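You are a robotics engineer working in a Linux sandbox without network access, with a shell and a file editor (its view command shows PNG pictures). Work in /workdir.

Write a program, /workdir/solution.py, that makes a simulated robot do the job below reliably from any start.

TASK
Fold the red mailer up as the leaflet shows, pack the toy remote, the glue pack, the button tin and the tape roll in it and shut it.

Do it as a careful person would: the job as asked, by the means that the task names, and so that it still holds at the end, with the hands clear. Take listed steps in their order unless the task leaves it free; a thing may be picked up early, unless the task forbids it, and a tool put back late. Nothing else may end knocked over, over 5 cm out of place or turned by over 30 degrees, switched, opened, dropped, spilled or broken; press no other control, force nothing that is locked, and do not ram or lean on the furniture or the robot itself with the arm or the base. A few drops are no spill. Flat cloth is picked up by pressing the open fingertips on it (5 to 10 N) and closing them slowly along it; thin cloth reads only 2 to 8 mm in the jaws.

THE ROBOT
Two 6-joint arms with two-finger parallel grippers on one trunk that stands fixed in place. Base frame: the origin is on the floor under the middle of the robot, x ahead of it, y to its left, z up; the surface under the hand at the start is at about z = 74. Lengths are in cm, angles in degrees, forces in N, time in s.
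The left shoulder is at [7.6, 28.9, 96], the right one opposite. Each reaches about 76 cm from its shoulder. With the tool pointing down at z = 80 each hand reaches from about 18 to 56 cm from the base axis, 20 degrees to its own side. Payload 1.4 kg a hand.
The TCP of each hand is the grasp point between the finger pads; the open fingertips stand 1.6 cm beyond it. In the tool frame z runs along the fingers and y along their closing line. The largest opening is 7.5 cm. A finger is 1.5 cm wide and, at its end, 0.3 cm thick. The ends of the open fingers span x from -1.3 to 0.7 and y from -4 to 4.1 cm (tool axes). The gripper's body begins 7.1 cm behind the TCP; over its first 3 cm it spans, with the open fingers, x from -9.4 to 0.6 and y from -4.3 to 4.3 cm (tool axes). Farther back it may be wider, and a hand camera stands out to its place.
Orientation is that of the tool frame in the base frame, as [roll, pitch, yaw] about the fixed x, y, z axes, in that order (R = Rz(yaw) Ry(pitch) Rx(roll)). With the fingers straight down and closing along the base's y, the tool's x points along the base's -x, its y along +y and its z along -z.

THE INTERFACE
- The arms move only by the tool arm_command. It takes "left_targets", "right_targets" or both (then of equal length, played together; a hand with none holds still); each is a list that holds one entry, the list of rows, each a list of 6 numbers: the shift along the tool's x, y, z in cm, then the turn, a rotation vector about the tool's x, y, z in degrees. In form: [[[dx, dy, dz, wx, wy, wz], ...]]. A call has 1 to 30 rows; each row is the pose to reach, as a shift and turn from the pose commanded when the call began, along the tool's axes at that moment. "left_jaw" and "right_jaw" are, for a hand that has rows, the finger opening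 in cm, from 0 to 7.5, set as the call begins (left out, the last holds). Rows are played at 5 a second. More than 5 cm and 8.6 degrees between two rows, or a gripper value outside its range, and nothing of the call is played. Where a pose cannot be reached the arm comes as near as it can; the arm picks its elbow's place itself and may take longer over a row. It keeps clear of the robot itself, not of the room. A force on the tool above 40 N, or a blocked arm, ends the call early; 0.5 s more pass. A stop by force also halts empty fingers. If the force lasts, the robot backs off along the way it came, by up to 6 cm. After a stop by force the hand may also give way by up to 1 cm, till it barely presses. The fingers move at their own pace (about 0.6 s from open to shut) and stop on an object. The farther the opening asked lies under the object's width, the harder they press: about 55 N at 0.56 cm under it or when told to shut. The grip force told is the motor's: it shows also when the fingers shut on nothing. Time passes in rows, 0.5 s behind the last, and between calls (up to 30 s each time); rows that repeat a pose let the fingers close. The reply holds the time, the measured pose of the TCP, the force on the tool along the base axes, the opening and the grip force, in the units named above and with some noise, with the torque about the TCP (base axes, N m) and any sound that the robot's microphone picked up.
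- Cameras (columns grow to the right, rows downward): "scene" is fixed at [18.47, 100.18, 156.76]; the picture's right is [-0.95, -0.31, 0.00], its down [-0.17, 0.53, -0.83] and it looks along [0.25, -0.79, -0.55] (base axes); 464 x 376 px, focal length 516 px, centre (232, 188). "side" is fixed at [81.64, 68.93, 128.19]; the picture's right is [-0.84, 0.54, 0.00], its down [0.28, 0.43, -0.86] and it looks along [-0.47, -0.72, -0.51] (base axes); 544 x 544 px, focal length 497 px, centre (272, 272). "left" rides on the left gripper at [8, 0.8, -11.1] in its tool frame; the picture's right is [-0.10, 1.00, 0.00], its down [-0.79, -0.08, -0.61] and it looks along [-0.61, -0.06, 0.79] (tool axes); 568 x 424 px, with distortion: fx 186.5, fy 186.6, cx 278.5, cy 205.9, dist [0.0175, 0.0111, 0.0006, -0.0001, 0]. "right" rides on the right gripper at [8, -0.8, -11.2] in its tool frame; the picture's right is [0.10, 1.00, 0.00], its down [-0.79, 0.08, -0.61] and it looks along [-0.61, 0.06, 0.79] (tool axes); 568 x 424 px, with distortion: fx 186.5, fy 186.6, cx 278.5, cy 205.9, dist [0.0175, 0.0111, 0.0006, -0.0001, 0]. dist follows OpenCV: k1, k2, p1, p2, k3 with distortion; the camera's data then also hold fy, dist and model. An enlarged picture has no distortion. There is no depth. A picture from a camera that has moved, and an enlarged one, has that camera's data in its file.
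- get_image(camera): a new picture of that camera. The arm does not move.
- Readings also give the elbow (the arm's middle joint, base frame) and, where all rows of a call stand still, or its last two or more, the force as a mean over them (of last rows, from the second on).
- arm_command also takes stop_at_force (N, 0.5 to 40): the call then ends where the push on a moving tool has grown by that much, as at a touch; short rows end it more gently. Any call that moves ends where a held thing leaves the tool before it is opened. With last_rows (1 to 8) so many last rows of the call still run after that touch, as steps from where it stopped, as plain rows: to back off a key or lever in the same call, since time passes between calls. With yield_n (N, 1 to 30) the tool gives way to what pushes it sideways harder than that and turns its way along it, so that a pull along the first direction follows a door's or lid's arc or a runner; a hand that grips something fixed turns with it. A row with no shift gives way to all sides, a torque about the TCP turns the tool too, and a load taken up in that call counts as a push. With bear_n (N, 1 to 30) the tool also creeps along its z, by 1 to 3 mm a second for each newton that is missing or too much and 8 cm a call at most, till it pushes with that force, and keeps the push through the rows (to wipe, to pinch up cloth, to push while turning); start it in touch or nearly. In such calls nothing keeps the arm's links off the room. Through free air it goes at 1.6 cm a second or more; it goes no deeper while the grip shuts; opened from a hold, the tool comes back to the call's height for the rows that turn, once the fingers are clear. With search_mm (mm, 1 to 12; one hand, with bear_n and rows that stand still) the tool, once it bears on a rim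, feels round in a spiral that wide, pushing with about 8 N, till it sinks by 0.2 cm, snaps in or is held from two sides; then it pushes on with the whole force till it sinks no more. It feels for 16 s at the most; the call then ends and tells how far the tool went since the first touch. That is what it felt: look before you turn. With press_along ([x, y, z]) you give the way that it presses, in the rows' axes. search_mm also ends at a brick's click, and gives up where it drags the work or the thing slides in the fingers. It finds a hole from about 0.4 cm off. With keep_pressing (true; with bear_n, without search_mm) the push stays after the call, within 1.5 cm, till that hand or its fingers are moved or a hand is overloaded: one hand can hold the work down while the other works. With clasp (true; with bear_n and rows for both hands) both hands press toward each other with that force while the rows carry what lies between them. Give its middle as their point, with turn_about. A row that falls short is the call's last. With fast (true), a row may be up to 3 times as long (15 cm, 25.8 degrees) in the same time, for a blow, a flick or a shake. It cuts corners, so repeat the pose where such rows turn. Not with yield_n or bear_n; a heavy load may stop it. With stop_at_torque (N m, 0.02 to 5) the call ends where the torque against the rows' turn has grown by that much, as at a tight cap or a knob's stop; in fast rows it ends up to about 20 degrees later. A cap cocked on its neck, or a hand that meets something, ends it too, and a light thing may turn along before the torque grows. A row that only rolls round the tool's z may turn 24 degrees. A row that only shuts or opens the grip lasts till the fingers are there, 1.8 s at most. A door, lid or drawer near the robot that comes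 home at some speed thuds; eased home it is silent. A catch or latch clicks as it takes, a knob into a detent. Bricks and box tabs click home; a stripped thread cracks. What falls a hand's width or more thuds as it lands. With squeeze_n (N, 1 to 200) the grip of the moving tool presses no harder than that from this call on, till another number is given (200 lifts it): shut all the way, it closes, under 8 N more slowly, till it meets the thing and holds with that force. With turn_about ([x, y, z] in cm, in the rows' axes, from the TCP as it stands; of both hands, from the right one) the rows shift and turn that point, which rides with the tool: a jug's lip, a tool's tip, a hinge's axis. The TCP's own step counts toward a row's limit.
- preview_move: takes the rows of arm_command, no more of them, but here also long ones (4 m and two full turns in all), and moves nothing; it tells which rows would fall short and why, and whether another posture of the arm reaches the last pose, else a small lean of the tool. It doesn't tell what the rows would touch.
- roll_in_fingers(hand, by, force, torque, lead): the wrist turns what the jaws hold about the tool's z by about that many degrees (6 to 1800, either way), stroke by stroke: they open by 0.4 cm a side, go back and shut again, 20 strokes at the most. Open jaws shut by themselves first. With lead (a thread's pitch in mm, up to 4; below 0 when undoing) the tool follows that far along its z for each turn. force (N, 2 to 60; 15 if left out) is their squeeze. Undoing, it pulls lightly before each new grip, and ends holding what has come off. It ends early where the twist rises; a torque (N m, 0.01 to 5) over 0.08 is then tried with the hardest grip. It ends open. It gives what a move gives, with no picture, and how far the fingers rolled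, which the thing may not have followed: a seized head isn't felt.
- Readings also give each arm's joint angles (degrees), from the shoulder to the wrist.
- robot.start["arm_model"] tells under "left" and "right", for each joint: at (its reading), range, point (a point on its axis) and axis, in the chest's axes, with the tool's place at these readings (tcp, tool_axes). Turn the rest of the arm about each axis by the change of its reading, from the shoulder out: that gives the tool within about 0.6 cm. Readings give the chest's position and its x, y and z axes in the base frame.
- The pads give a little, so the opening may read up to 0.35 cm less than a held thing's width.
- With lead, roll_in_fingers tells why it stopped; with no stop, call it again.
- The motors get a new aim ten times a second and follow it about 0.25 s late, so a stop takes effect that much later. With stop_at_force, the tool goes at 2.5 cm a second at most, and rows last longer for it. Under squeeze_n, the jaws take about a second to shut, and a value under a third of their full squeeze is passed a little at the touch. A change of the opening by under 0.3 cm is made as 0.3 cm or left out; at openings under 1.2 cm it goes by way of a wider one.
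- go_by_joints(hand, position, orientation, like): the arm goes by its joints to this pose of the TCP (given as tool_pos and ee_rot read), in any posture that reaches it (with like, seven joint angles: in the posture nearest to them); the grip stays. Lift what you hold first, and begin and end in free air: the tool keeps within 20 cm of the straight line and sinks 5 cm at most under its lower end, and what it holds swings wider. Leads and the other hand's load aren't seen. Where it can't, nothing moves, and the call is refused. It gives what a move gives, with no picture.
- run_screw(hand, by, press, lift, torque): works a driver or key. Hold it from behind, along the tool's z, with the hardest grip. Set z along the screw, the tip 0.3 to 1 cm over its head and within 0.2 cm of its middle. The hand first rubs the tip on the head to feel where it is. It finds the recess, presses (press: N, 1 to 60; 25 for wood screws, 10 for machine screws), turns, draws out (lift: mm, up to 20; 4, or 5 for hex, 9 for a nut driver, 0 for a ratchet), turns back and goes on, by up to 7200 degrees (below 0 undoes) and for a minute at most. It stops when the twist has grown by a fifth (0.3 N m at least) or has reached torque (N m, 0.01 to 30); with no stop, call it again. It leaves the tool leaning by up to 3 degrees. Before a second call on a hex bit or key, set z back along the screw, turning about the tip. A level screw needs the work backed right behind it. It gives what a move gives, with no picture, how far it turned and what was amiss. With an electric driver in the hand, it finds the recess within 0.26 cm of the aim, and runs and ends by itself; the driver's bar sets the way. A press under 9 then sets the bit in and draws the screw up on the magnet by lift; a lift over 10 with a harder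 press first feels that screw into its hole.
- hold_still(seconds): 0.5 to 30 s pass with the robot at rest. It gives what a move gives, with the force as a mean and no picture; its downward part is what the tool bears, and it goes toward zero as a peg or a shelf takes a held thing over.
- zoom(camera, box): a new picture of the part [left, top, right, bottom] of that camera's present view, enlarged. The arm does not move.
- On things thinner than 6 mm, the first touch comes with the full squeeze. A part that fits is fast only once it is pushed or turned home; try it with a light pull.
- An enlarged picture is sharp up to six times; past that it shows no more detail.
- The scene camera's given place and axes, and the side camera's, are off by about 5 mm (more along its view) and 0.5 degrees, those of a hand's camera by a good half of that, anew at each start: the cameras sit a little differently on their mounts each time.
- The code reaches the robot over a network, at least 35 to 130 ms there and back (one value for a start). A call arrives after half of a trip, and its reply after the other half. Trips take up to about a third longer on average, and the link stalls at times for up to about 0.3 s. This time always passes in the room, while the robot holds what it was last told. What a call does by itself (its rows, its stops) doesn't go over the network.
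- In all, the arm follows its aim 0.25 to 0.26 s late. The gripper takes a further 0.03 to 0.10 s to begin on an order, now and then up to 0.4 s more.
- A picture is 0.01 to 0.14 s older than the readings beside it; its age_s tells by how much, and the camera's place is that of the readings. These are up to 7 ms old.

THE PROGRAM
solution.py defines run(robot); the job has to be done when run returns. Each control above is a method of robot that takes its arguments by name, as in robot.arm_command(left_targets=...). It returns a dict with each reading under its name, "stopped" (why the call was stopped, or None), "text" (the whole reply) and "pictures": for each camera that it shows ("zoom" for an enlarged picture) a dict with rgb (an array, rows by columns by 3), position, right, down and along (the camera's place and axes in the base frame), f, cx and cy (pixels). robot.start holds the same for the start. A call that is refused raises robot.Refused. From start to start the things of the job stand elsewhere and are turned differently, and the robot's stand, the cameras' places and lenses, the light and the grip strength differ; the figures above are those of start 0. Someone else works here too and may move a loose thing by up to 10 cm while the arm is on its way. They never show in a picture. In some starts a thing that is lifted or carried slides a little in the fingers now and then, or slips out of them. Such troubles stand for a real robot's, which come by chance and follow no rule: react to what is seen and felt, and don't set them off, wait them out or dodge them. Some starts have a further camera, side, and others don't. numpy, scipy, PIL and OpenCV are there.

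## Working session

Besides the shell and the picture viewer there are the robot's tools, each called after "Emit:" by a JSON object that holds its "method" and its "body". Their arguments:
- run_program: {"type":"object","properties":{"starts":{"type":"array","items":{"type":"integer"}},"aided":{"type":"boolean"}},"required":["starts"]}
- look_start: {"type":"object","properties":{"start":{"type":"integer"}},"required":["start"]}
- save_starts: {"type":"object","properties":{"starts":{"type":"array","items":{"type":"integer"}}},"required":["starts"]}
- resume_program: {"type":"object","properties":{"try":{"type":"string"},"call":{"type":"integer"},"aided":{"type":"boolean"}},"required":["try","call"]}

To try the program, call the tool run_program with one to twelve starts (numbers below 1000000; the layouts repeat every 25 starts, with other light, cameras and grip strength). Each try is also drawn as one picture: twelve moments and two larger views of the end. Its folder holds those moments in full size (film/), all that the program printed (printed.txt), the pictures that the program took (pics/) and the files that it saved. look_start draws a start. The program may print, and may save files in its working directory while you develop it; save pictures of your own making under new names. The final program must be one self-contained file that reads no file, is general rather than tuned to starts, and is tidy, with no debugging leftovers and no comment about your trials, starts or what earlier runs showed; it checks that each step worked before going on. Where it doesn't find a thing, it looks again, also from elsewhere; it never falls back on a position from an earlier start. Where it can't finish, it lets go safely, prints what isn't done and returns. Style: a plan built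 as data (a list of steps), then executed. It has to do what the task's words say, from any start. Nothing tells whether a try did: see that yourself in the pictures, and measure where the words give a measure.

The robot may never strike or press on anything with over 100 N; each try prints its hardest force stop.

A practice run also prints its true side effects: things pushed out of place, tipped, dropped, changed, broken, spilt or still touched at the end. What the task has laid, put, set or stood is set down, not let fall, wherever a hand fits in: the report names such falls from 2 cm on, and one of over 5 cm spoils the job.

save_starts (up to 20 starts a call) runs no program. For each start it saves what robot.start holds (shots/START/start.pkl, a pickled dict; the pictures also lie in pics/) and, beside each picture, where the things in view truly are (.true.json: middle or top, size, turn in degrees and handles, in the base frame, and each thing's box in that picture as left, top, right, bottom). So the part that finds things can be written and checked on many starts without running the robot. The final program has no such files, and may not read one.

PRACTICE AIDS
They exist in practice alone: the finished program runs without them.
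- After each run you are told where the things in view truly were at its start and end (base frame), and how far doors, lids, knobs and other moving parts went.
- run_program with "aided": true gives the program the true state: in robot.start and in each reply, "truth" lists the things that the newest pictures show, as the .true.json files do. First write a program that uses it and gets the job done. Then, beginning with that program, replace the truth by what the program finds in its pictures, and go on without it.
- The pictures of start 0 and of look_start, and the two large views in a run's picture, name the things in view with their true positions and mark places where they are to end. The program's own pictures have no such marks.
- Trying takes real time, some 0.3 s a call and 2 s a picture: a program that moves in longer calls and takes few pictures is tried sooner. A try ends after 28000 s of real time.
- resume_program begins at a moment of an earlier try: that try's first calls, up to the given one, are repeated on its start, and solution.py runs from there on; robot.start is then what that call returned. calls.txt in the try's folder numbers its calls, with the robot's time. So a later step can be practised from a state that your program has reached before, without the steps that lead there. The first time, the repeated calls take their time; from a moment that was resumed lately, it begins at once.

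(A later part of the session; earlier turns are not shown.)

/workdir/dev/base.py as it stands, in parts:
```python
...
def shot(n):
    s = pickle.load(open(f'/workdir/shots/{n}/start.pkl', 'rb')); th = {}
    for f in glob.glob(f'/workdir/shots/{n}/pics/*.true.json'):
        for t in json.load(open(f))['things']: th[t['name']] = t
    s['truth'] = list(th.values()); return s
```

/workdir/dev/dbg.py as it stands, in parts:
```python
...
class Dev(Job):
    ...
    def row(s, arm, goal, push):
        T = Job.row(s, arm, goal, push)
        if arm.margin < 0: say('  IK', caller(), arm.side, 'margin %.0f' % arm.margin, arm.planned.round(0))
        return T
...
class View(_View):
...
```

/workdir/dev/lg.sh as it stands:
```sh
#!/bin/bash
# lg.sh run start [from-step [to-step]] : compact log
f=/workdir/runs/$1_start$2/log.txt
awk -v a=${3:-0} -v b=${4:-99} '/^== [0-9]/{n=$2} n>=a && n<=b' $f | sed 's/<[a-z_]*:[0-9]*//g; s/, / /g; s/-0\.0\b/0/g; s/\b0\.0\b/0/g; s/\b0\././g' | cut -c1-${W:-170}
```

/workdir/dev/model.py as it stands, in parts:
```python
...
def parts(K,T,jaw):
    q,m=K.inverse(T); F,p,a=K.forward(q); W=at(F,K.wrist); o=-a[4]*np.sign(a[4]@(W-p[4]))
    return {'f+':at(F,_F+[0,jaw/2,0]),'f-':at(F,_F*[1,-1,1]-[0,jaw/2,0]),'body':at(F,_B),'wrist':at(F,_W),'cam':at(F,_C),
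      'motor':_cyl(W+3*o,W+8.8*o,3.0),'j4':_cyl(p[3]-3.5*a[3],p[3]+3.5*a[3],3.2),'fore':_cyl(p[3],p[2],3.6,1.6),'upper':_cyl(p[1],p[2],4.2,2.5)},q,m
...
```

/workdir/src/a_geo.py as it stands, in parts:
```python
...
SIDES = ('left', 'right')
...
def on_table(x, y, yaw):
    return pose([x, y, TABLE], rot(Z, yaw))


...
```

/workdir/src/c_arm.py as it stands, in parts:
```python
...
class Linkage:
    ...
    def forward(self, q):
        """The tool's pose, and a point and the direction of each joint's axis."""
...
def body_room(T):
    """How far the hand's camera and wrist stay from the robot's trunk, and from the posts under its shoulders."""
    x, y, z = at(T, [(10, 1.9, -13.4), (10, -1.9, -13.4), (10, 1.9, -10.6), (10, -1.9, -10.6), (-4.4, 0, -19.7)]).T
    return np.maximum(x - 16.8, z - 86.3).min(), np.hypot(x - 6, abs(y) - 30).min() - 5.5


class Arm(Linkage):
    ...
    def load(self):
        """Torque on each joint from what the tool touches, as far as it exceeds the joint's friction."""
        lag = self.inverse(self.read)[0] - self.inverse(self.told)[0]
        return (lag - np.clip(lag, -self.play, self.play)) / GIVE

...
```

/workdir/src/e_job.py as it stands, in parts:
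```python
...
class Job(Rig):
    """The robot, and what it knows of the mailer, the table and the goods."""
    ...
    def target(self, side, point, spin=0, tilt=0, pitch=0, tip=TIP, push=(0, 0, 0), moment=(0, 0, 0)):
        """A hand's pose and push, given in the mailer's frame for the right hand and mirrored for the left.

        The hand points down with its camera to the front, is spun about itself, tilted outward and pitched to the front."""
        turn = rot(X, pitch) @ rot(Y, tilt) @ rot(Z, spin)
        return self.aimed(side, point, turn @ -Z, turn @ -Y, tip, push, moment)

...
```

```bash
cd /workdir && for s in 14 11 9 13 15; do echo ---$s; W=150 dev/lg.sh 098 $s 22 25 | grep "turn_wing:15\|turn_wing:18\|crease_wing:9\|crease_wing:10\|crease_wing:13" | sed 's/[LR][TI]=[0-9]* //g'; done; echo; for s in 9 11 15; do echo ---$s;  W=150 dev/lg.sh 098 $s 27 27 | grep "cage_tuck\|shut_lid:1[25]"| sed 's/[LR][TI]=[0-9]* //g'; done
```

```text
---14
  [620 turn_wing:15] LW=124 d(0 0 0) |l e[.2 -.1 -.1] w0.21 F[-.7 0 0]
  [624 turn_wing:18] LW=65 d(0 0 0) |l e[0 0 .1] w3.01
  [629 crease_wing:9] lid=-3 LW=158 d(0 .1 -1) |l e[0 .9 .3] w5.03 F[1.7 1.5 -.3]
  [631 crease_wing:10] LW=172 d(.2 .4 -2) |l e[.4 .1 .5] w0.84
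  [634 crease_wing:13] LW=83 d(.2 .4 -2) |l e[0 .2 .2] w5.08
  [660 turn_wing:15] lid=-2 LW=83 RW=125 d(-.1 0 -0) |r e[-.1 0 -.2] w0.21 F[.3 -.7 1.1]
  [664 turn_wing:18] lid=-2 LW=83 RW=66 d(-.1 0 1) |r e[.1 .1 -.1] w3.01
  [669 crease_wing:9] lid=-2 LW=83 RW=158 d(-.2 .1 1) |r e[.1 .9 .4] w5.03 F[-2.9 1.9 -1.2]
  [671 crease_wing:10] LW=83 RW=172 d(-.3 .3 2) |r e[-.4 0 .5] w0.82
  [674 crease_wing:13] LW=83 RW=73 d(.4 .2 -0) |r e[-.1 .1 .2] w5.03
---11
  [545 turn_wing:15] LW=124 d(-.1 -.1 -1) |l e[.2 -.2 -.1] w0.21 F[-.5 0 .1]
  [549 turn_wing:18] LW=65 d(0 -.1 -1) |l e[.1 .1 .1] w3.00
  [554 crease_wing:9] lid=-3 LW=159 d(0 -.1 -1) |l e[0 .8 .5] w5.02 F[1.5 .8 -.8]
  [556 crease_wing:10] LW=172 d(.1 .1 -2) |l e[.3 0 .6] w0.82
  [559 crease_wing:13] LW=79 d(-.2 0 0) |l e[0 .1 .2] w4.94
  [585 turn_wing:15] LW=79 RW=124 d(-.1 -.2 0) |r e[-.4 -.1 0] w0.21 F[.9 0 -.3]
  [589 turn_wing:18] LW=79 RW=65 d(-.1 -.2 0) |r e[0 0 -.1] w3.00
  [594 crease_wing:9] lid=-3 LW=79 RW=158 d(-.1 -.2 0) |r e[0 .8 .3] w5.02 F[-1.7 1.5 -.4]
  [596 crease_wing:10] LW=79 RW=172 d(-.2 0 0) |r e[-.4 0 .5] w0.82
  [599 crease_wing:13] LW=79 RW=102 d(-.2 0 0) |r e[0 .1 0] w5.04
---9
  [518 turn_wing:15] LW=125 d(0 0 -0) |l e[0 0 -.1] w0.22 F[-.4 -.4 .2]
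  [522 turn_wing:18] LW=66 d(0 0 -0) |l e[.1 -.1 -.1] w3.02
  [527 crease_wing:9] lid=-3 LW=157 d(0 0 -0) |l e[-.2 .8 .3] w5.00 F[2.1 1.2 -.5]
  [529 crease_wing:10] tuck=2 LW=172 d(.1 .2 -1) |l e[.3 0 .4] w0.83
  [532 crease_wing:13] tuck=2 LW=83 d(0 .2 -0) |l e[0 0 .2] w5.00
  [558 turn_wing:15] lid=-2 LW=83 RW=124 d(0 0 -0) |r e[-.3 -.2 0] w0.22 F[.8 0 0]
  [562 turn_wing:18] lid=-2 LW=83 RW=65 d(0 0 -0) |r e[0 .1 -.1] w3.02
  [567 crease_wing:9] lid=-2 LW=83 RW=157 d(0 0 1) |r e[0 .7 .4] w5.00 F[-2.0 1.8 -.6]
  [569 crease_wing:10] LW=83 RW=172 d(-.1 .2 2) |r e[-.3 0 .5] w0.79
  [572 crease_wing:13] LW=83 RW=102 d(-.1 .2 2) |r e[0 0 0] w5.00
---13
  [522 turn_wing:15] LW=125 d(-.1 -.2 -0) |l e[.1 -.1 -.1] w0.22 F[-.2 0 .1]
  [526 turn_wing:18] LW=66 d(0 -.2 -0) |l e[0 .2 .1] w3.01
  [531 crease_wing:9] lid=-3 LW=159 d(0 -.2 -0) |l e[.1 .7 .4] w5.02 F[1.2 1.3 -.5]
  [533 crease_wing:10] tuck=2 LW=172 d(.1 0 -1) |l e[.5 0 .5] w0.86
  [536 crease_wing:13] tuck=2 LW=103 d(.1 0 -1) |l e[-.1 0 0] w5.02
  [562 turn_wing:15] lid=-2 LW=103 RW=124 d(-.2 -.2 0) |r e[-.4 -.3 -.1] w0.22 F[.9 .8 -.4]
  [566 turn_wing:18] lid=-2 LW=103 RW=65 d(-.2 -.2 0) |r e[-.1 -.1 0] w3.01
  [571 crease_wing:9] lid=-2 LW=103 RW=157 d(-.2 -.2 0) |r e[.1 .7 .1] w5.02 F[-1.6 1.5 0]
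  [573 crease_wing:10] LW=103 RW=172 d(-.3 .1 1) |r e[-.4 -.1 .4] w0.81
  [576 crease_wing:13] LW=103 RW=102 d(-.3 .1 1) |r e[0 -.1 .2] w4.99
---15
  [548 turn_wing:15] LW=124 d(-.1 0 -1) |l e[.1 -.3 0] w0.21 F[-.7 .1 0]
  [552 turn_wing:18] LW=66 d(-.1 0 -1) |l e[0 0 0] w3.01
  [557 crease_wing:9] lid=-3 LW=159 d(0 .1 -1) |l e[0 1.0 .4] w5.03 F[1.1 .6 -.8]
  [559 crease_wing:10] LW=172 d(.1 .4 -2) |l e[.3 .1 .6] w0.84
  [562 crease_wing:13] LW=103 d(.1 .3 -2) |l e[0 .1 .2] w5.01
  [588 turn_wing:15] LW=102 RW=124 d(-.1 -.1 1) |r e[-.5 -.2 -.1] w0.22 F[1.1 .2 -.2]
  [592 turn_wing:18] LW=102 RW=65 d(-.1 -.1 1) |r e[0 0 0] w3.01
  [597 crease_wing:9] lid=-3 LW=102 RW=156 d(-.1 -.1 1) |r e[-.1 .8 .5] w5.03 F[-1.0 .9 -.6]
  [599 crease_wing:10] LW=102 RW=172 d(-.3 .1 2) |r e[-.4 0 .6] w0.78
  [602 crease_wing:13] LW=102 RW=102 d(-.3 .1 2) |r e[0 0 0] w5.04

---9
  [603 cage_tuck:13] lid=-9 tuck=68 LW=83 RW=102 d(.1 -.1 -0) |r e[-.3 -.1 .4] w3.38
  [605 cage_tuck:14] lid=19 tuck=98 LW=83 RW=102 d(.1 -.1 -0) |r e[.1 0 .1] w3.42 F[.1 .8 -4.2]
  [607 cage_tuck:15] lid=34 tuck=113 LW=86 RW=102 d(.1 -.1 -0) |r e[.2 -1.0 -.6] w3.46 F[0 3.1 -6.7]
  [609 cage_tuck:16] lid=32 tuck=116 LW=86 RW=102 d(0 .3 -0) |r e[.1 -.7 -.6] w2.95 F[.3 2.3 -5.8]
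  [611 shut_lid:12] lid=74 tuck=107 LW=89 RW=102 d(.1 .7 -0) |r e[-.2 -.3 -.2] w2.45 F[.7 -.1 -2.3]
  [613 shut_lid:15] lid=90 tuck=90 LW=89 RW=102 d(.6 0 -1) |r e[.5 -.8 -.9] w3.31 F[.9 .1 -1.8]
---11
  [630 cage_tuck:13] lid=-9 tuck=68 LW=79 RW=102 d(.1 -.1 0) |r e[-.1 -.2 .6] w3.40
  [632 cage_tuck:14] lid=18 tuck=100 LW=79 RW=102 d(.1 -.1 0) |r e[-.1 -.1 -.2] w3.42 F[.7 .7 -3.7]
  [634 cage_tuck:15] lid=23 tuck=116 LW=80 RW=102 d(.1 -.1 0) |r e[0 0 -.3] w3.51 F[-.6 2.3 -8.4]
  [636 cage_tuck:16] lid=23 tuck=116 LW=80 RW=102 d(.1 -.1 0) |r e[0 -.1 -.3] w3.49 F[-.5 1.8 -8.3]
  [638 shut_lid:12] lid=76 tuck=116 LW=89 RW=102 d(.1 -.1 0) |r e[0 -.7 -.6] w2.75 F[.1 .7 -2.7]
  [640 shut_lid:15] lid=87 tuck=92 LW=89 RW=102 d(.2 0 0) |r e[.2 -.4 -.6] w3.86 F[1.3 -.2 -2.6]
---15
  [633 cage_tuck:13] lid=-8 tuck=68 LW=102 RW=102 d(0 -.1 0) |r e[-.1 -.2 .4] w3.42
  [635 cage_tuck:14] lid=18 tuck=97 LW=102 RW=102 d(0 -.1 0) |r e[0 0 -.1] w3.42 F[.2 .9 -4.7]
  [637 cage_tuck:15] lid=21 tuck=116 LW=102 RW=102 d(0 -.1 0) |r e[0 .2 -.1] w3.49 F[-.5 2.0 -8.2]
  [639 cage_tuck:16] lid=21 tuck=116 LW=102 RW=102 d(0 -.1 0) |r e[-.1 .1 -.1] w3.46 F[-.2 1.7 -8.1]
  [641 shut_lid:12] lid=73 tuck=116 LW=102 RW=102 d(0 -.1 0) |r e[0 -.4 -.4] w3.21 F[-.1 .7 -3.4]
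  [643 shut_lid:15] lid=87 tuck=92 LW=102 RW=102 d(.1 0 0) |r e[.4 -.4 -.6] w3.91 F[.5 -.3 -3.1]
```

```bash
cd /workdir && for s in 9 11 12 13 14 15; do echo ---$s; dev/lg.sh 098 $s | grep "cal \|FAILED\|IK\|!!" | grep -v click | cut -c1-150 | head -8; done; W=170 dev/lg.sh 098 14 19 19 | grep "spot\|inhand\|moved\|FAILED\|put_in" | head -30
```

```text
---9
  cal 23 misfit med 1.6 max 2.8 gauge [-.41  .09  .  ] .2 t 12.3
  IK fold_front_ear:11 right margin -0 [ 31.  16. 112.  56. 100. 118.]
  IK fold_front_ear:12 right margin -0 [ 31.  18. 114.  52. 100. 118.]
  IK fold_front_ear:12 right margin -0 [ 31.  20. 116.  49. 100. 118.]
  IK fold_front_ear:12 right margin -0 [ 30.  22. 117.  45. 100. 118.]
  IK fold_front_ear:12 right margin -0 [ 30.  24. 119.  41. 100. 118.]
  IK fold_front_ear:12 right margin -0 [ 30.  26. 119.  39. 100. 118.]
  IK fold_front_ear:12 right margin -0 [ 30.  26. 119.  38. 100. 118.]
---11
  cal 23 misfit med 1.6 max 3.3 gauge [-1.44  .14  .  ] -.6 t 12.2
  IK pick_up:8 left margin -0 [-11.  72.  24.  77.  88.  96.]
  IK pick_up:8 left margin -5 [-11.  60.  51.  61.  87. 123.]
  IK pick_up:8 left margin -12 [-10.  59.  54.  59.  86. 130.]
  IK pick_up:8 left margin -20 [-10.  57.  58.  57.  86. 138.]
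  IK pick_up:8 left margin -27 [-10.  56.  60.  55.  86. 145.]
  IK pick_up:8 left margin -34 [ -9.  54.  63.  54.  86. 152.]
  IK pick_up:8 left margin -41 [ -9.  53.  65.  53.  85. 159.]
---12
  cal 23 misfit med 1.5 max 2.7 gauge [-.62 -.67  .  ] -.3 t 12.7
  !! call 106 scoop_front:18 right hand out of reach approached as far as the arm can: row 3 (row 3: the arm would meet the robot's body; short by .3 
FAILED 107 Failed('an arm was stopped on its way') 
  IK let_go:13 right margin -1 [ 52.   5. 176. -58.  84. -45.]
  IK let_go:13 right margin -0 [ 52.  -5. 175. -47.  84. -45.]
  !! call 118 let_go:13 right hand out of reach approached as far as the arm can: row 1 (row 1: the arm would meet the robot's body; short by 1.4 cm a
  !! call 135 scoop_front:18 right hand out of reach approached as far as the arm can: row 4 (row 4: the arm would meet the robot's body; short by .3 
FAILED 136 Failed('an arm was stopped on its way') 
---13
  cal 23 misfit med 1.6 max 3.2 gauge [-1.26 -.72  .  ] -1.6 t 14.1
FAILED 615 Failed('the lid slipped out of the pinch') 
  !! call 617 let_go:7 stopped in row 3 (right hand): the held thing left the tool; the commanded pose is now the measured one
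FAILED 638 Failed('the lid slipped out of the pinch') 
FAILED 660 Failed('the lid slipped out of the pinch') 
  !! call 664 let_go:7 stopped in row 6 (right hand): the held thing left the tool; the commanded pose is now the measured one
FAILED 683 Failed('the lid slipped out of the pinch') 
  !! call 687 let_go:7 stopped in row 4 (right hand): the held thing left the tool; the commanded pose is now the measured one
---14
  cal 23 misfit med 1.5 max 2.6 gauge [.23 .37 .  ] .4 t 7.3
FAILED 521 Failed('the glue pack does not lie in its place') 
FAILED 711 Failed('the lid slipped out of the pinch') 
  !! call 735 let_go:17 right hand out of reach approached as far as the arm can: row 9 (row 9: the arm would meet the robot's body; short by .9 cm an
  !! call 740 hold_wall:4 right hand out of reach approached as far as the arm can: row 1 (row 1: the arm would meet the robot's body; short by 3.1 cm
  !! call 745 let_go:13 right hand out of reach approached as far as the arm can: row 1 (row 1: the arm would meet the robot's body; short by 1.8 cm a
  IK let_go:17 left margin -11 [ 32.  66.  24.  83.  76. -10.]
  IK let_go:17 left margin -30 [ 35.  67.  24.  83.  76. -13.]
---15
  cal 23 misfit med 1.4 max 2.8 gauge [-.81  .65  .  ] -.1 t 6.4
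  spot 497 <genexpr>:0 r q .84 [53.8 -47.3 74.8] err [.4 -.4 0] 4
  spot 501 pick_up:9 r q .91 [53.8 -46.6 74.8] err [.3 .3 0] -1
   moved glue pack [52.8 -47.0 75.8] -> [32.6 -24.8 79.8] 89.0 1
   moved glue pack [32.6 -24.8 79.8] -> [35.2 1.0 82.9] 88.0 1
  inhand 513 q .95 shift [.1 -.5] guess err [0 -.1 -.4] 0 fit err [.5 0 -.4] 0
   moved glue pack [35.2 1.0 82.9] -> [36.3 1.2 75.6] 89.0 1
  [517 put_in:31] LT=87 LI=94 d(0 -.1 0) |r e[.2 -.2 -.1] w6.46
  [518 put_in:32]  |r e[.1 0 -.2] w6.48
  spot 520 pack:10 r q .20 [36.4 -5.3 74.3] err [-.1 -6.8 0] 20
FAILED 521 Failed('the glue pack does not lie in its place') 
  spot 538 <genexpr>:0 l q .87 [36.5 1.4 74.3] err [0 -.2 0] 1
  spot 538 <genexpr>:0 r q .60 [37.2 1.2 74.3] err [.7 -.4 0] -15
```

```bash
cd /workdir && cat /tmp/show.py; sed -n 1,60p dev/dry.py; python3 /tmp/show.py /tmp/g.png runs/098_start14/g520r.pkl runs/098_start14/g538l.pkl
```

```text
import pickle, sys, numpy as np
from PIL import Image
out=[]
for f in sys.argv[2:]:
    d=pickle.load(open(f,'rb'))
    for cam,pic,place in d['views']:
        im=Image.fromarray(pic['rgb']).convert('RGB'); c=Image.new('RGB',(568,424)); c.paste(im,(0,0)); out.append(c)
cols=3; rows=(len(out)+cols-1)//cols
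M=Image.new('RGB',(568*cols,424*rows))
for i,im in enumerate(out): M.paste(im,(568*(i%cols),424*(i//cols)))
M.save(sys.argv[1])
"""dry.py layout x y yaw [first last]: plays the plan on a fake robot, reports reach and clearance trouble"""
exec(open('/workdir/dev/base.py').read()); exec(open('/workdir/dev/model.py').read())
for _f in glob.glob('/workdir/src/y_*.py'): exec(open(_f).read())
exec(open('/workdir/dev/dbg.py').read()); os.makedirs('/tmp/dry', exist_ok=True); os.chdir('/tmp/dry')
FULL = os.environ.get('FULL'); WORST = {}
def note(kind, value, more=''):
    key = (kind, STEP[0], sys._getframe(1).f_locals.get('who', ''))
    if value < WORST.get(key, (99,))[0]: WORST[key] = (value, more)
STEP = [0]
class Fake:
    class Refused(Exception): pass
    def __init__(s, n):
        s.start = shot(n); s.K = {k: Linkage(s.start, k) for k in SIDES}
        s.T = {k: read_pose(s.start, k) for k in s.K}; s.jaw = {k: 7.5 for k in s.K}; s.held = 0.25
    def reply(s):
        r = dict(stopped=None, text='t: 0 click', t=0, pictures={}, truth=[])
        for k in s.K:
            q = s.K[k].inverse(s.T[k])[0]
            if s.job: a = s.job.arms[k]; q = a.planned
            F = s.K[k].forward(q)[0]; r[k + '_tool_pos'] = F[:3, 3]; r[k + '_ee_rot'] = Rotation.from_matrix(F[:3, :3]).as_euler('xyz', degrees=True)
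            r[k + '_joint angles'] = np.insert(q, 2, 0); r[k + '_gripper_width'] = s.jaw[k] or s.held
        return r
    def arm_command(s, **kw):
        who = caller().replace('arm_command:1<', '')
        s.held = {10: 2.6 if PLAN[STEP[0]][2] is pack else 3.2, 200: 0.85, 2: 0.85, 15: 0.7}.get(kw.get('squeeze_n'), s.held); T0 = dict(s.T); N = max(len(kw[k + '_targets'][0]) for k in s.K if k + '_targets' in kw)
        for i in range(N):
            for k in s.K:
                if k + '_targets' in kw: s.T[k] = T0[k] @ nudge(kw[k + '_targets'][0][i]); s.jaw[k] = kw.get(k + '_jaw', s.jaw[k])
            if i % 3 == 0 or i == N - 1:
                S = {k: parts(s.K[k], s.T[k], s.jaw[k])[0] for k in s.K}; LK = ('motor', 'j4', 'fore', 'upper')
                if FULL:
                    C = {k: [np.vstack([P[::1 if l else 3] for n, P in S[k].items() if (n in LK) == l]) for l in (False, True)] for k in S}
                    for l1 in (0, 1):
                        tree = cKDTree(C['left'][l1])
                        for l2 in (0, 1):
                            d = tree.query(C['right'][l2], distance_upper_bound=6)[0].min() - (0, 0.7, 1.7)[l1 + l2]
                            if d < 2.5: note('ARMS', d, ('hands', 'hand-link', 'links')[l1 + l2])
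                for k in S:
                    P = np.vstack([S[k][n] for n in S[k] if n not in ('upper', 'fore')])
                    d = min(np.maximum(P[:, 0] - 16.5, P[:, 2] - 85.8).min(), np.maximum(np.hypot(S[k]['cam'][:, 0] - 6, abs(S[k]['cam'][:, 1]) - 30) - 5.5, S[k]['cam'][:, 2] - 100).min())
                    if d < 0.7: note('BODY', d, k)
        return s.reply()
    def hold_still(s, **kw): return s.reply()
class Dry(Job):
    def locate(s, *unknown):
        for k in unknown: s.angles.setdefault(k, 0)
    def measure(s, *a): return 60
    def tell_apart(s, *shapes): s.angles.update(shapes[0])
    def view(s, camera): return None
    def row(s, arm, goal, push):
        T = Job.row(s, arm, goal, push); who = caller()
        if arm.margin < 3: note('IK', arm.margin, '%s %s' % (arm.side, arm.planned.round(0)))
        if FULL:
            pp = parts(s.robot.K[arm.side], goal, s.robot.jaw[arm.side])[0]; tip = at(goal, TIP); poses = panel_poses(s.place, s.angles)
            for n, P in pp.items():
                z = P[(P - tip) @ goal[:3, 2] < -3][:, 2]
                if len(z) and z.min() < TABLE + 1: note('TABLE', z.min() - TABLE, arm.side + ' ' + n)
                if n != 'upper' and (FULL == '2' or n[:2] not in ('f+', 'f-') or abs(at(inv(s.place), tip)[2]) > 9 and not push.any()):
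                    for pn, d in panel_dist(P, poses).items():
                        if d < 0.8: note('BOX', d, '%s %s %s tip %s' % (arm.side, n, pn, at(inv(s.place), tip).round(1)))
```

View /tmp/g.png

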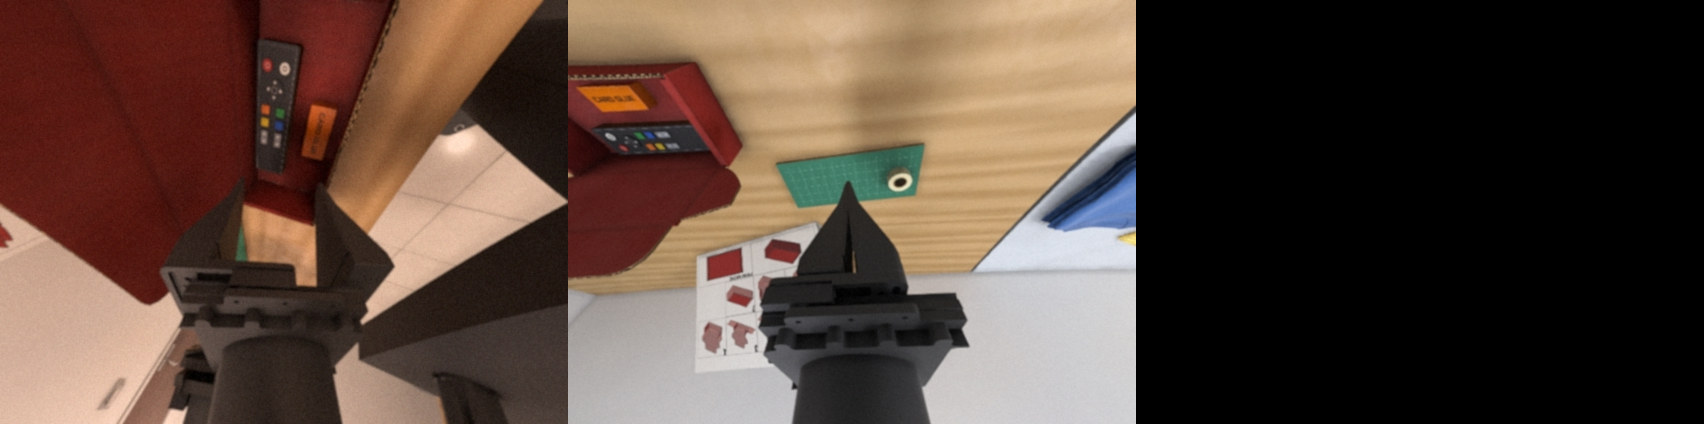

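```bash
cd /workdir && cat dev/base.py; sed -n 1,40p dev/model.py; cat > /tmp/t1.py <<'E'
exec(open('/workdir/dev/base.py').read())
d = pickle.load(open('/workdir/runs/098_start14/g520r.pkl','rb'))
cam,pic,place = d['views'][0]; v = View(cam,pic,place)
logs = np.log(v.colour + 10)
tints = np.stack([logs[..., 0] - logs[..., 1], logs[..., 2] - logs[..., 1], logs.max(2)])
wood = (abs(tints[0] - 0.22) < 0.17) & (abs(tints[1] + 0.4) < 0.27) & (tints[2] > 4.3)
print(wood.mean(), np.median(tints[:, wood],1))
for n,(x,y) in dict(glue=(322,112), glue2=(313,152), card=(330,50), card2=(150,100), wood=(450,40), wood2=(280,240), floor=(500,170), wall=(50,330)).items(): print(n, tints[:,y,x].round(2))
E
python3 /tmp/t1.py; ls dev
```

```text
import sys, pickle, json, glob, os
for _f in sorted(glob.glob('/workdir/src/[a-x]_*.py')): exec(compile(open(_f).read(), _f, 'exec'))
np.set_printoptions(precision=2, suppress=True, linewidth=200)
def shot(n):
    s = pickle.load(open(f'/workdir/shots/{n}/start.pkl', 'rb')); th = {}
    for f in glob.glob(f'/workdir/shots/{n}/pics/*.true.json'):
        for t in json.load(open(f))['things']: th[t['name']] = t
    s['truth'] = list(th.values()); return s
# dev only: clearance model and viewer
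from scipy.spatial import cKDTree
from PIL import Image
def _box(x0,x1,y0,y1,z0,z1,s=0.8):
    g=[np.linspace(a,b,max(2,int(abs(b-a)/s)+1)) for a,b in ((x0,x1),(y0,y1),(z0,z1))]
    P=np.stack(np.meshgrid(*g,indexing='ij'),-1); m=np.ones(P.shape[:3],bool); m[1:-1,1:-1,1:-1]=False; return P[m]
def _cyl(a,b,r,s=1.2):
    a,b=np.array(a,float),np.array(b,float); d=unit(b-a); e=unit(np.cross(d,[.3,.5,.81])); f=np.cross(d,e)
    t=np.linspace(0,1,max(2,int(np.linalg.norm(b-a)/s)+1)); an=np.linspace(0,2*np.pi,max(6,int(6.28*r/s)),endpoint=False)
    ring=np.outer(np.cos(an),e)+np.outer(np.sin(an),f)
    return np.vstack([(a+np.outer(t,b-a))[:,None]+r*ring[None]][0].reshape(-1,3).tolist()+[*(a+r*.5*ring),*(b+r*.5*ring),a,b])
_F=[]
for t in np.arange(0,7.31,0.3):
    xl=np.interp(t,[0,0.4,3.7,5.2,6.1,7.3],[-0.7,-1.1,-4.0,-6.2,-9.3,-9.3]); xr=np.interp(t,[0,7.3],[0.6,1.0]); th=np.interp(t,[0,2,3,5,6,7.3],[0.27,0.55,0.8,1.6,2.2,2.3])
    for x in np.linspace(xl,xr,max(3,int((xr-xl)/0.4)+1)): _F+=[(x,0,1.6-t),(x,th,1.6-t)]
_F=np.array(_F); _B=_box(-9.2,0.8,-4.4,4.4,-5.8,-8.2); _W=np.vstack([_cyl((-4.4,0,-8),(-4.4,0,-19.7),2.9),_box(-9.3,-7,-1.4,1.4,-8,-10.8)])
_C=np.vstack([_box(7.3,10,-1.9,1.9,-10.6,-13.4),_cyl((-1.5,0,-12.8),(7.5,0,-12),0.5)])
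def parts(K,T,jaw):
    q,m=K.inverse(T); F,p,a=K.forward(q); W=at(F,K.wrist); o=-a[4]*np.sign(a[4]@(W-p[4]))
    return {'f+':at(F,_F+[0,jaw/2,0]),'f-':at(F,_F*[1,-1,1]-[0,jaw/2,0]),'body':at(F,_B),'wrist':at(F,_W),'cam':at(F,_C),
      'motor':_cyl(W+3*o,W+8.8*o,3.0),'j4':_cyl(p[3]-3.5*a[3],p[3]+3.5*a[3],3.2),'fore':_cyl(p[3],p[2],3.6,1.6),'upper':_cyl(p[1],p[2],4.2,2.5)},q,m
def panel_dist(P,poses):
    out={}
    for n,T in poses.items():
        q=at(inv(T),P); o=PANELS[n][3]; lo,hi=o.min(0),o.max(0)
        near=(np.abs(q[:,2]-.15)<3)&(q[:,0]>lo[0]-3)&(q[:,0]<hi[0]+3)&(q[:,1]>lo[1]-3)&(q[:,1]<hi[1]+3)
        if not near.any(): continue
        q=q[near]; h=cv2.convexHull(o.astype(np.float32))[:,0].astype(float); e=np.roll(h,-1,0)-h; nn=np.stack([e[:,1],-e[:,0]],1)/np.linalg.norm(e,axis=1)[:,None]
        d=np.maximum(0,((q[:,None,:2]-h[None])*nn[None]).sum(-1).max(1)); out[n]=float(np.hypot(d,np.maximum(0,np.abs(q[:,2]-.15)-.15)).min())
    return out
def clear(KS,hands,M,ang,lim=1.0):
    S={k:parts(KS[k],*v) for k,v in hands.items()}; poses=panel_poses(M,ang); msg=[]
    for k,(pp,q,m) in S.items():
        if m<4: msg.append('%s LIMIT %.0f %s'%(k[0],m,q.round(0)))
        for n,P in pp.items():
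            if n in('upper','elbow'): continue
            if n[0]!='f' or n=='fore':
                if P[:,2].min()<TABLE+1.2: msg.append('%s.%s/table %.1f'%(k[0],n,P[:,2].min()-TABLE))
            for pn,d in panel_dist(P,poses).items():
                if d<lim: msg.append('%s.%s/%s %.1f'%(k[0],n,pn.replace('right ','R').replace('left ','L'),d))
0.18794429311719374 [ 0.2  -0.15  5.31]
glue [ 0.68 -0.55  5.23]
glue2 [ 0.7  -0.6   4.55]
card [ 0.94 -0.15  4.85]
card2 [ 1.05 -0.19  4.59]
wood [ 0.39 -0.45  5.22]
wood2 [ 0.34 -0.33  5.26]
floor [ 0.18 -0.15  5.43]
wall [ 0.18 -0.12  5.38]
base.py
bench.py
calfit.py
calmodel.py
dbg.py
dry.py
exp.py
exp_r.py
fric.py
grid.py
lg.sh
lib0.py
mk.sh
model.py
old
ov.py
plan.py
q.py
rect.py
rs.sh
state_front32.pkl
sub.py
t1.py
t2.py
t3.py
t4.py
t5.py
t6.py
t7.py
t8.py
t9.py
top.py
top2.py
```

```bash
cd /workdir && cat dev/t9.py | head -40; cat > /tmp/t2.py <<'E'
exec(open('/workdir/dev/base.py').read()); exec(open('/workdir/dev/model.py').read())
s = shot(12)
class R: start = s
job = Job(R); st = pickle.load(open(glob.glob('/workdir/runs/098_start12/state_04_94.pkl')[0], 'rb'))
for k in SIDES: job.arms[k].__dict__.update(st['arms'][k])
job.place = on_table(37.5, -2.1, -92); arm = job.arms['right']; pitch = 30
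def finger(v, z, opening, push=(0, 0), u=5.5): return job.target('right', (u, v, z), 90, 44, pitch, (0.6, opening / 2, 1.6), (0, *push))
for name, (T, p), jaw in (('ok1', finger(-12.2, 2.2, 4), 4), ('ok2', finger(-11.9, -0.3+0.8, 4), 4), ('a', finger(-12.2, 2.2, 2.8), 2.8), ('b', finger(-11.9, .5, 2.8), 2.8)):
    aim_, q = job.row(arm, T, p); U = arm.forward(aim_)[0]
    P = parts(arm, U, jaw)[0]
    print(name, q.round(0), np.round(body_room(U), 1), {n: (x[x[:, 2] < 87][:, 0].min().round(1) if (x[:, 2] < 87).any() else None) for n, x in P.items()}, [(n, x[x[:, 0].argmin()].round(1)) for n, x in P.items() if n in ('motor', 'j4', 'cam', 'wrist')])
E
python3 /tmp/t2.py; grep -h "robot's body" runs/09*/log.txt runs/08*/log.txt | cut -c1-170 | awk '{print $4}' | sed 's/<.*//' | sort | uniq -c
```

```text
exec(open('/workdir/dev/base.py').read()); import time
class J: pass
for f in sys.argv[1:]:
    d = pickle.load(open(f, 'rb')); job = J(); job.place = d['place']
    for i, v in enumerate(d['views']):
        V = View(*v); out = []
        for name in SIZES:
            t0 = time.time(); q, T = spot(job, V, name); t = d['things'][name]; true = d['gauge'] @ pose(np.array(t['centre']) - Z * SIZES[name][2] / 2, rot(Z, t['yaw']))
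            if q > .25: out.append('%s %.2f %s%s' % (name.split()[-1], q, (T[:3, 3] - true[:3, 3]).round(1).tolist(), ' %.0f' % wrap(heading(T) - heading(true), 180) if SIZES[name][0] > 5 else ''))
        print(f.split('start')[1], v[0][0], *out, sep=' | ')
ok1 [ 53.  16. 169. -61.  84. -45.] [ 5.5 11. ] {'f+': np.float64(16.8), 'f-': np.float64(23.7), 'body': np.float64(16.2), 'wrist': np.float64(17.6), 'cam': np.float64(20.3), 'motor': None, 'j4': None, 'fore': None, 'upper': None} [('wrist', array([ 13.5, -16. ,  92.9])), ('cam', array([ 19.6, -14.3,  87.9])), ('motor', array([ 15.6, -12.8,  95.3])), ('j4', array([  9.1, -20.1,  95.7]))]
ok2 [ 52.  26. 169. -69.  84. -45.] [ 5.7 11.6] {'f+': np.float64(17.5), 'f-': np.float64(23.6), 'body': np.float64(16.3), 'wrist': np.float64(17.2), 'cam': np.float64(20.4), 'motor': None, 'j4': None, 'fore': None, 'upper': None} [('wrist', array([ 14.3, -15.9,  91.2])), ('cam', array([ 20.4, -14.1,  86.2])), ('motor', array([ 16.5, -12.4,  93.4])), ('j4', array([  9.6, -19.8,  93.9]))]
a [ 54.  18. 170. -63.  85. -44.] [ 4.6 10.7] {'f+': np.float64(16.8), 'f-': np.float64(22.4), 'body': np.float64(15.7), 'wrist': np.float64(17.0), 'cam': np.float64(19.5), 'motor': None, 'j4': None, 'fore': None, 'upper': None} [('wrist', array([ 12.9, -16. ,  93. ])), ('cam', array([ 19. , -14.3,  87.9])), ('motor', array([ 15. , -12.8,  95.2])), ('j4', array([  8.6, -20.3,  95.7]))]
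b [ 53.  27. 169. -72.  85. -44.] [ 5.4 11.2] {'f+': np.float64(17.4), 'f-': np.float64(22.1), 'body': np.float64(15.8), 'wrist': np.float64(16.7), 'cam': np.float64(19.8), 'motor': None, 'j4': None, 'fore': None, 'upper': None} [('wrist', array([ 13.7, -15.9,  90.9])), ('cam', array([ 19.8, -14.1,  85.9])), ('motor', array([ 15.8, -13.2,  93.6])), ('j4', array([  9.2, -20. ,  93.6]))]
      1 close_side:31
      2 hold_wall:4
      8 let_go:13
      3 let_go:17
      4 scoop_front:18
```

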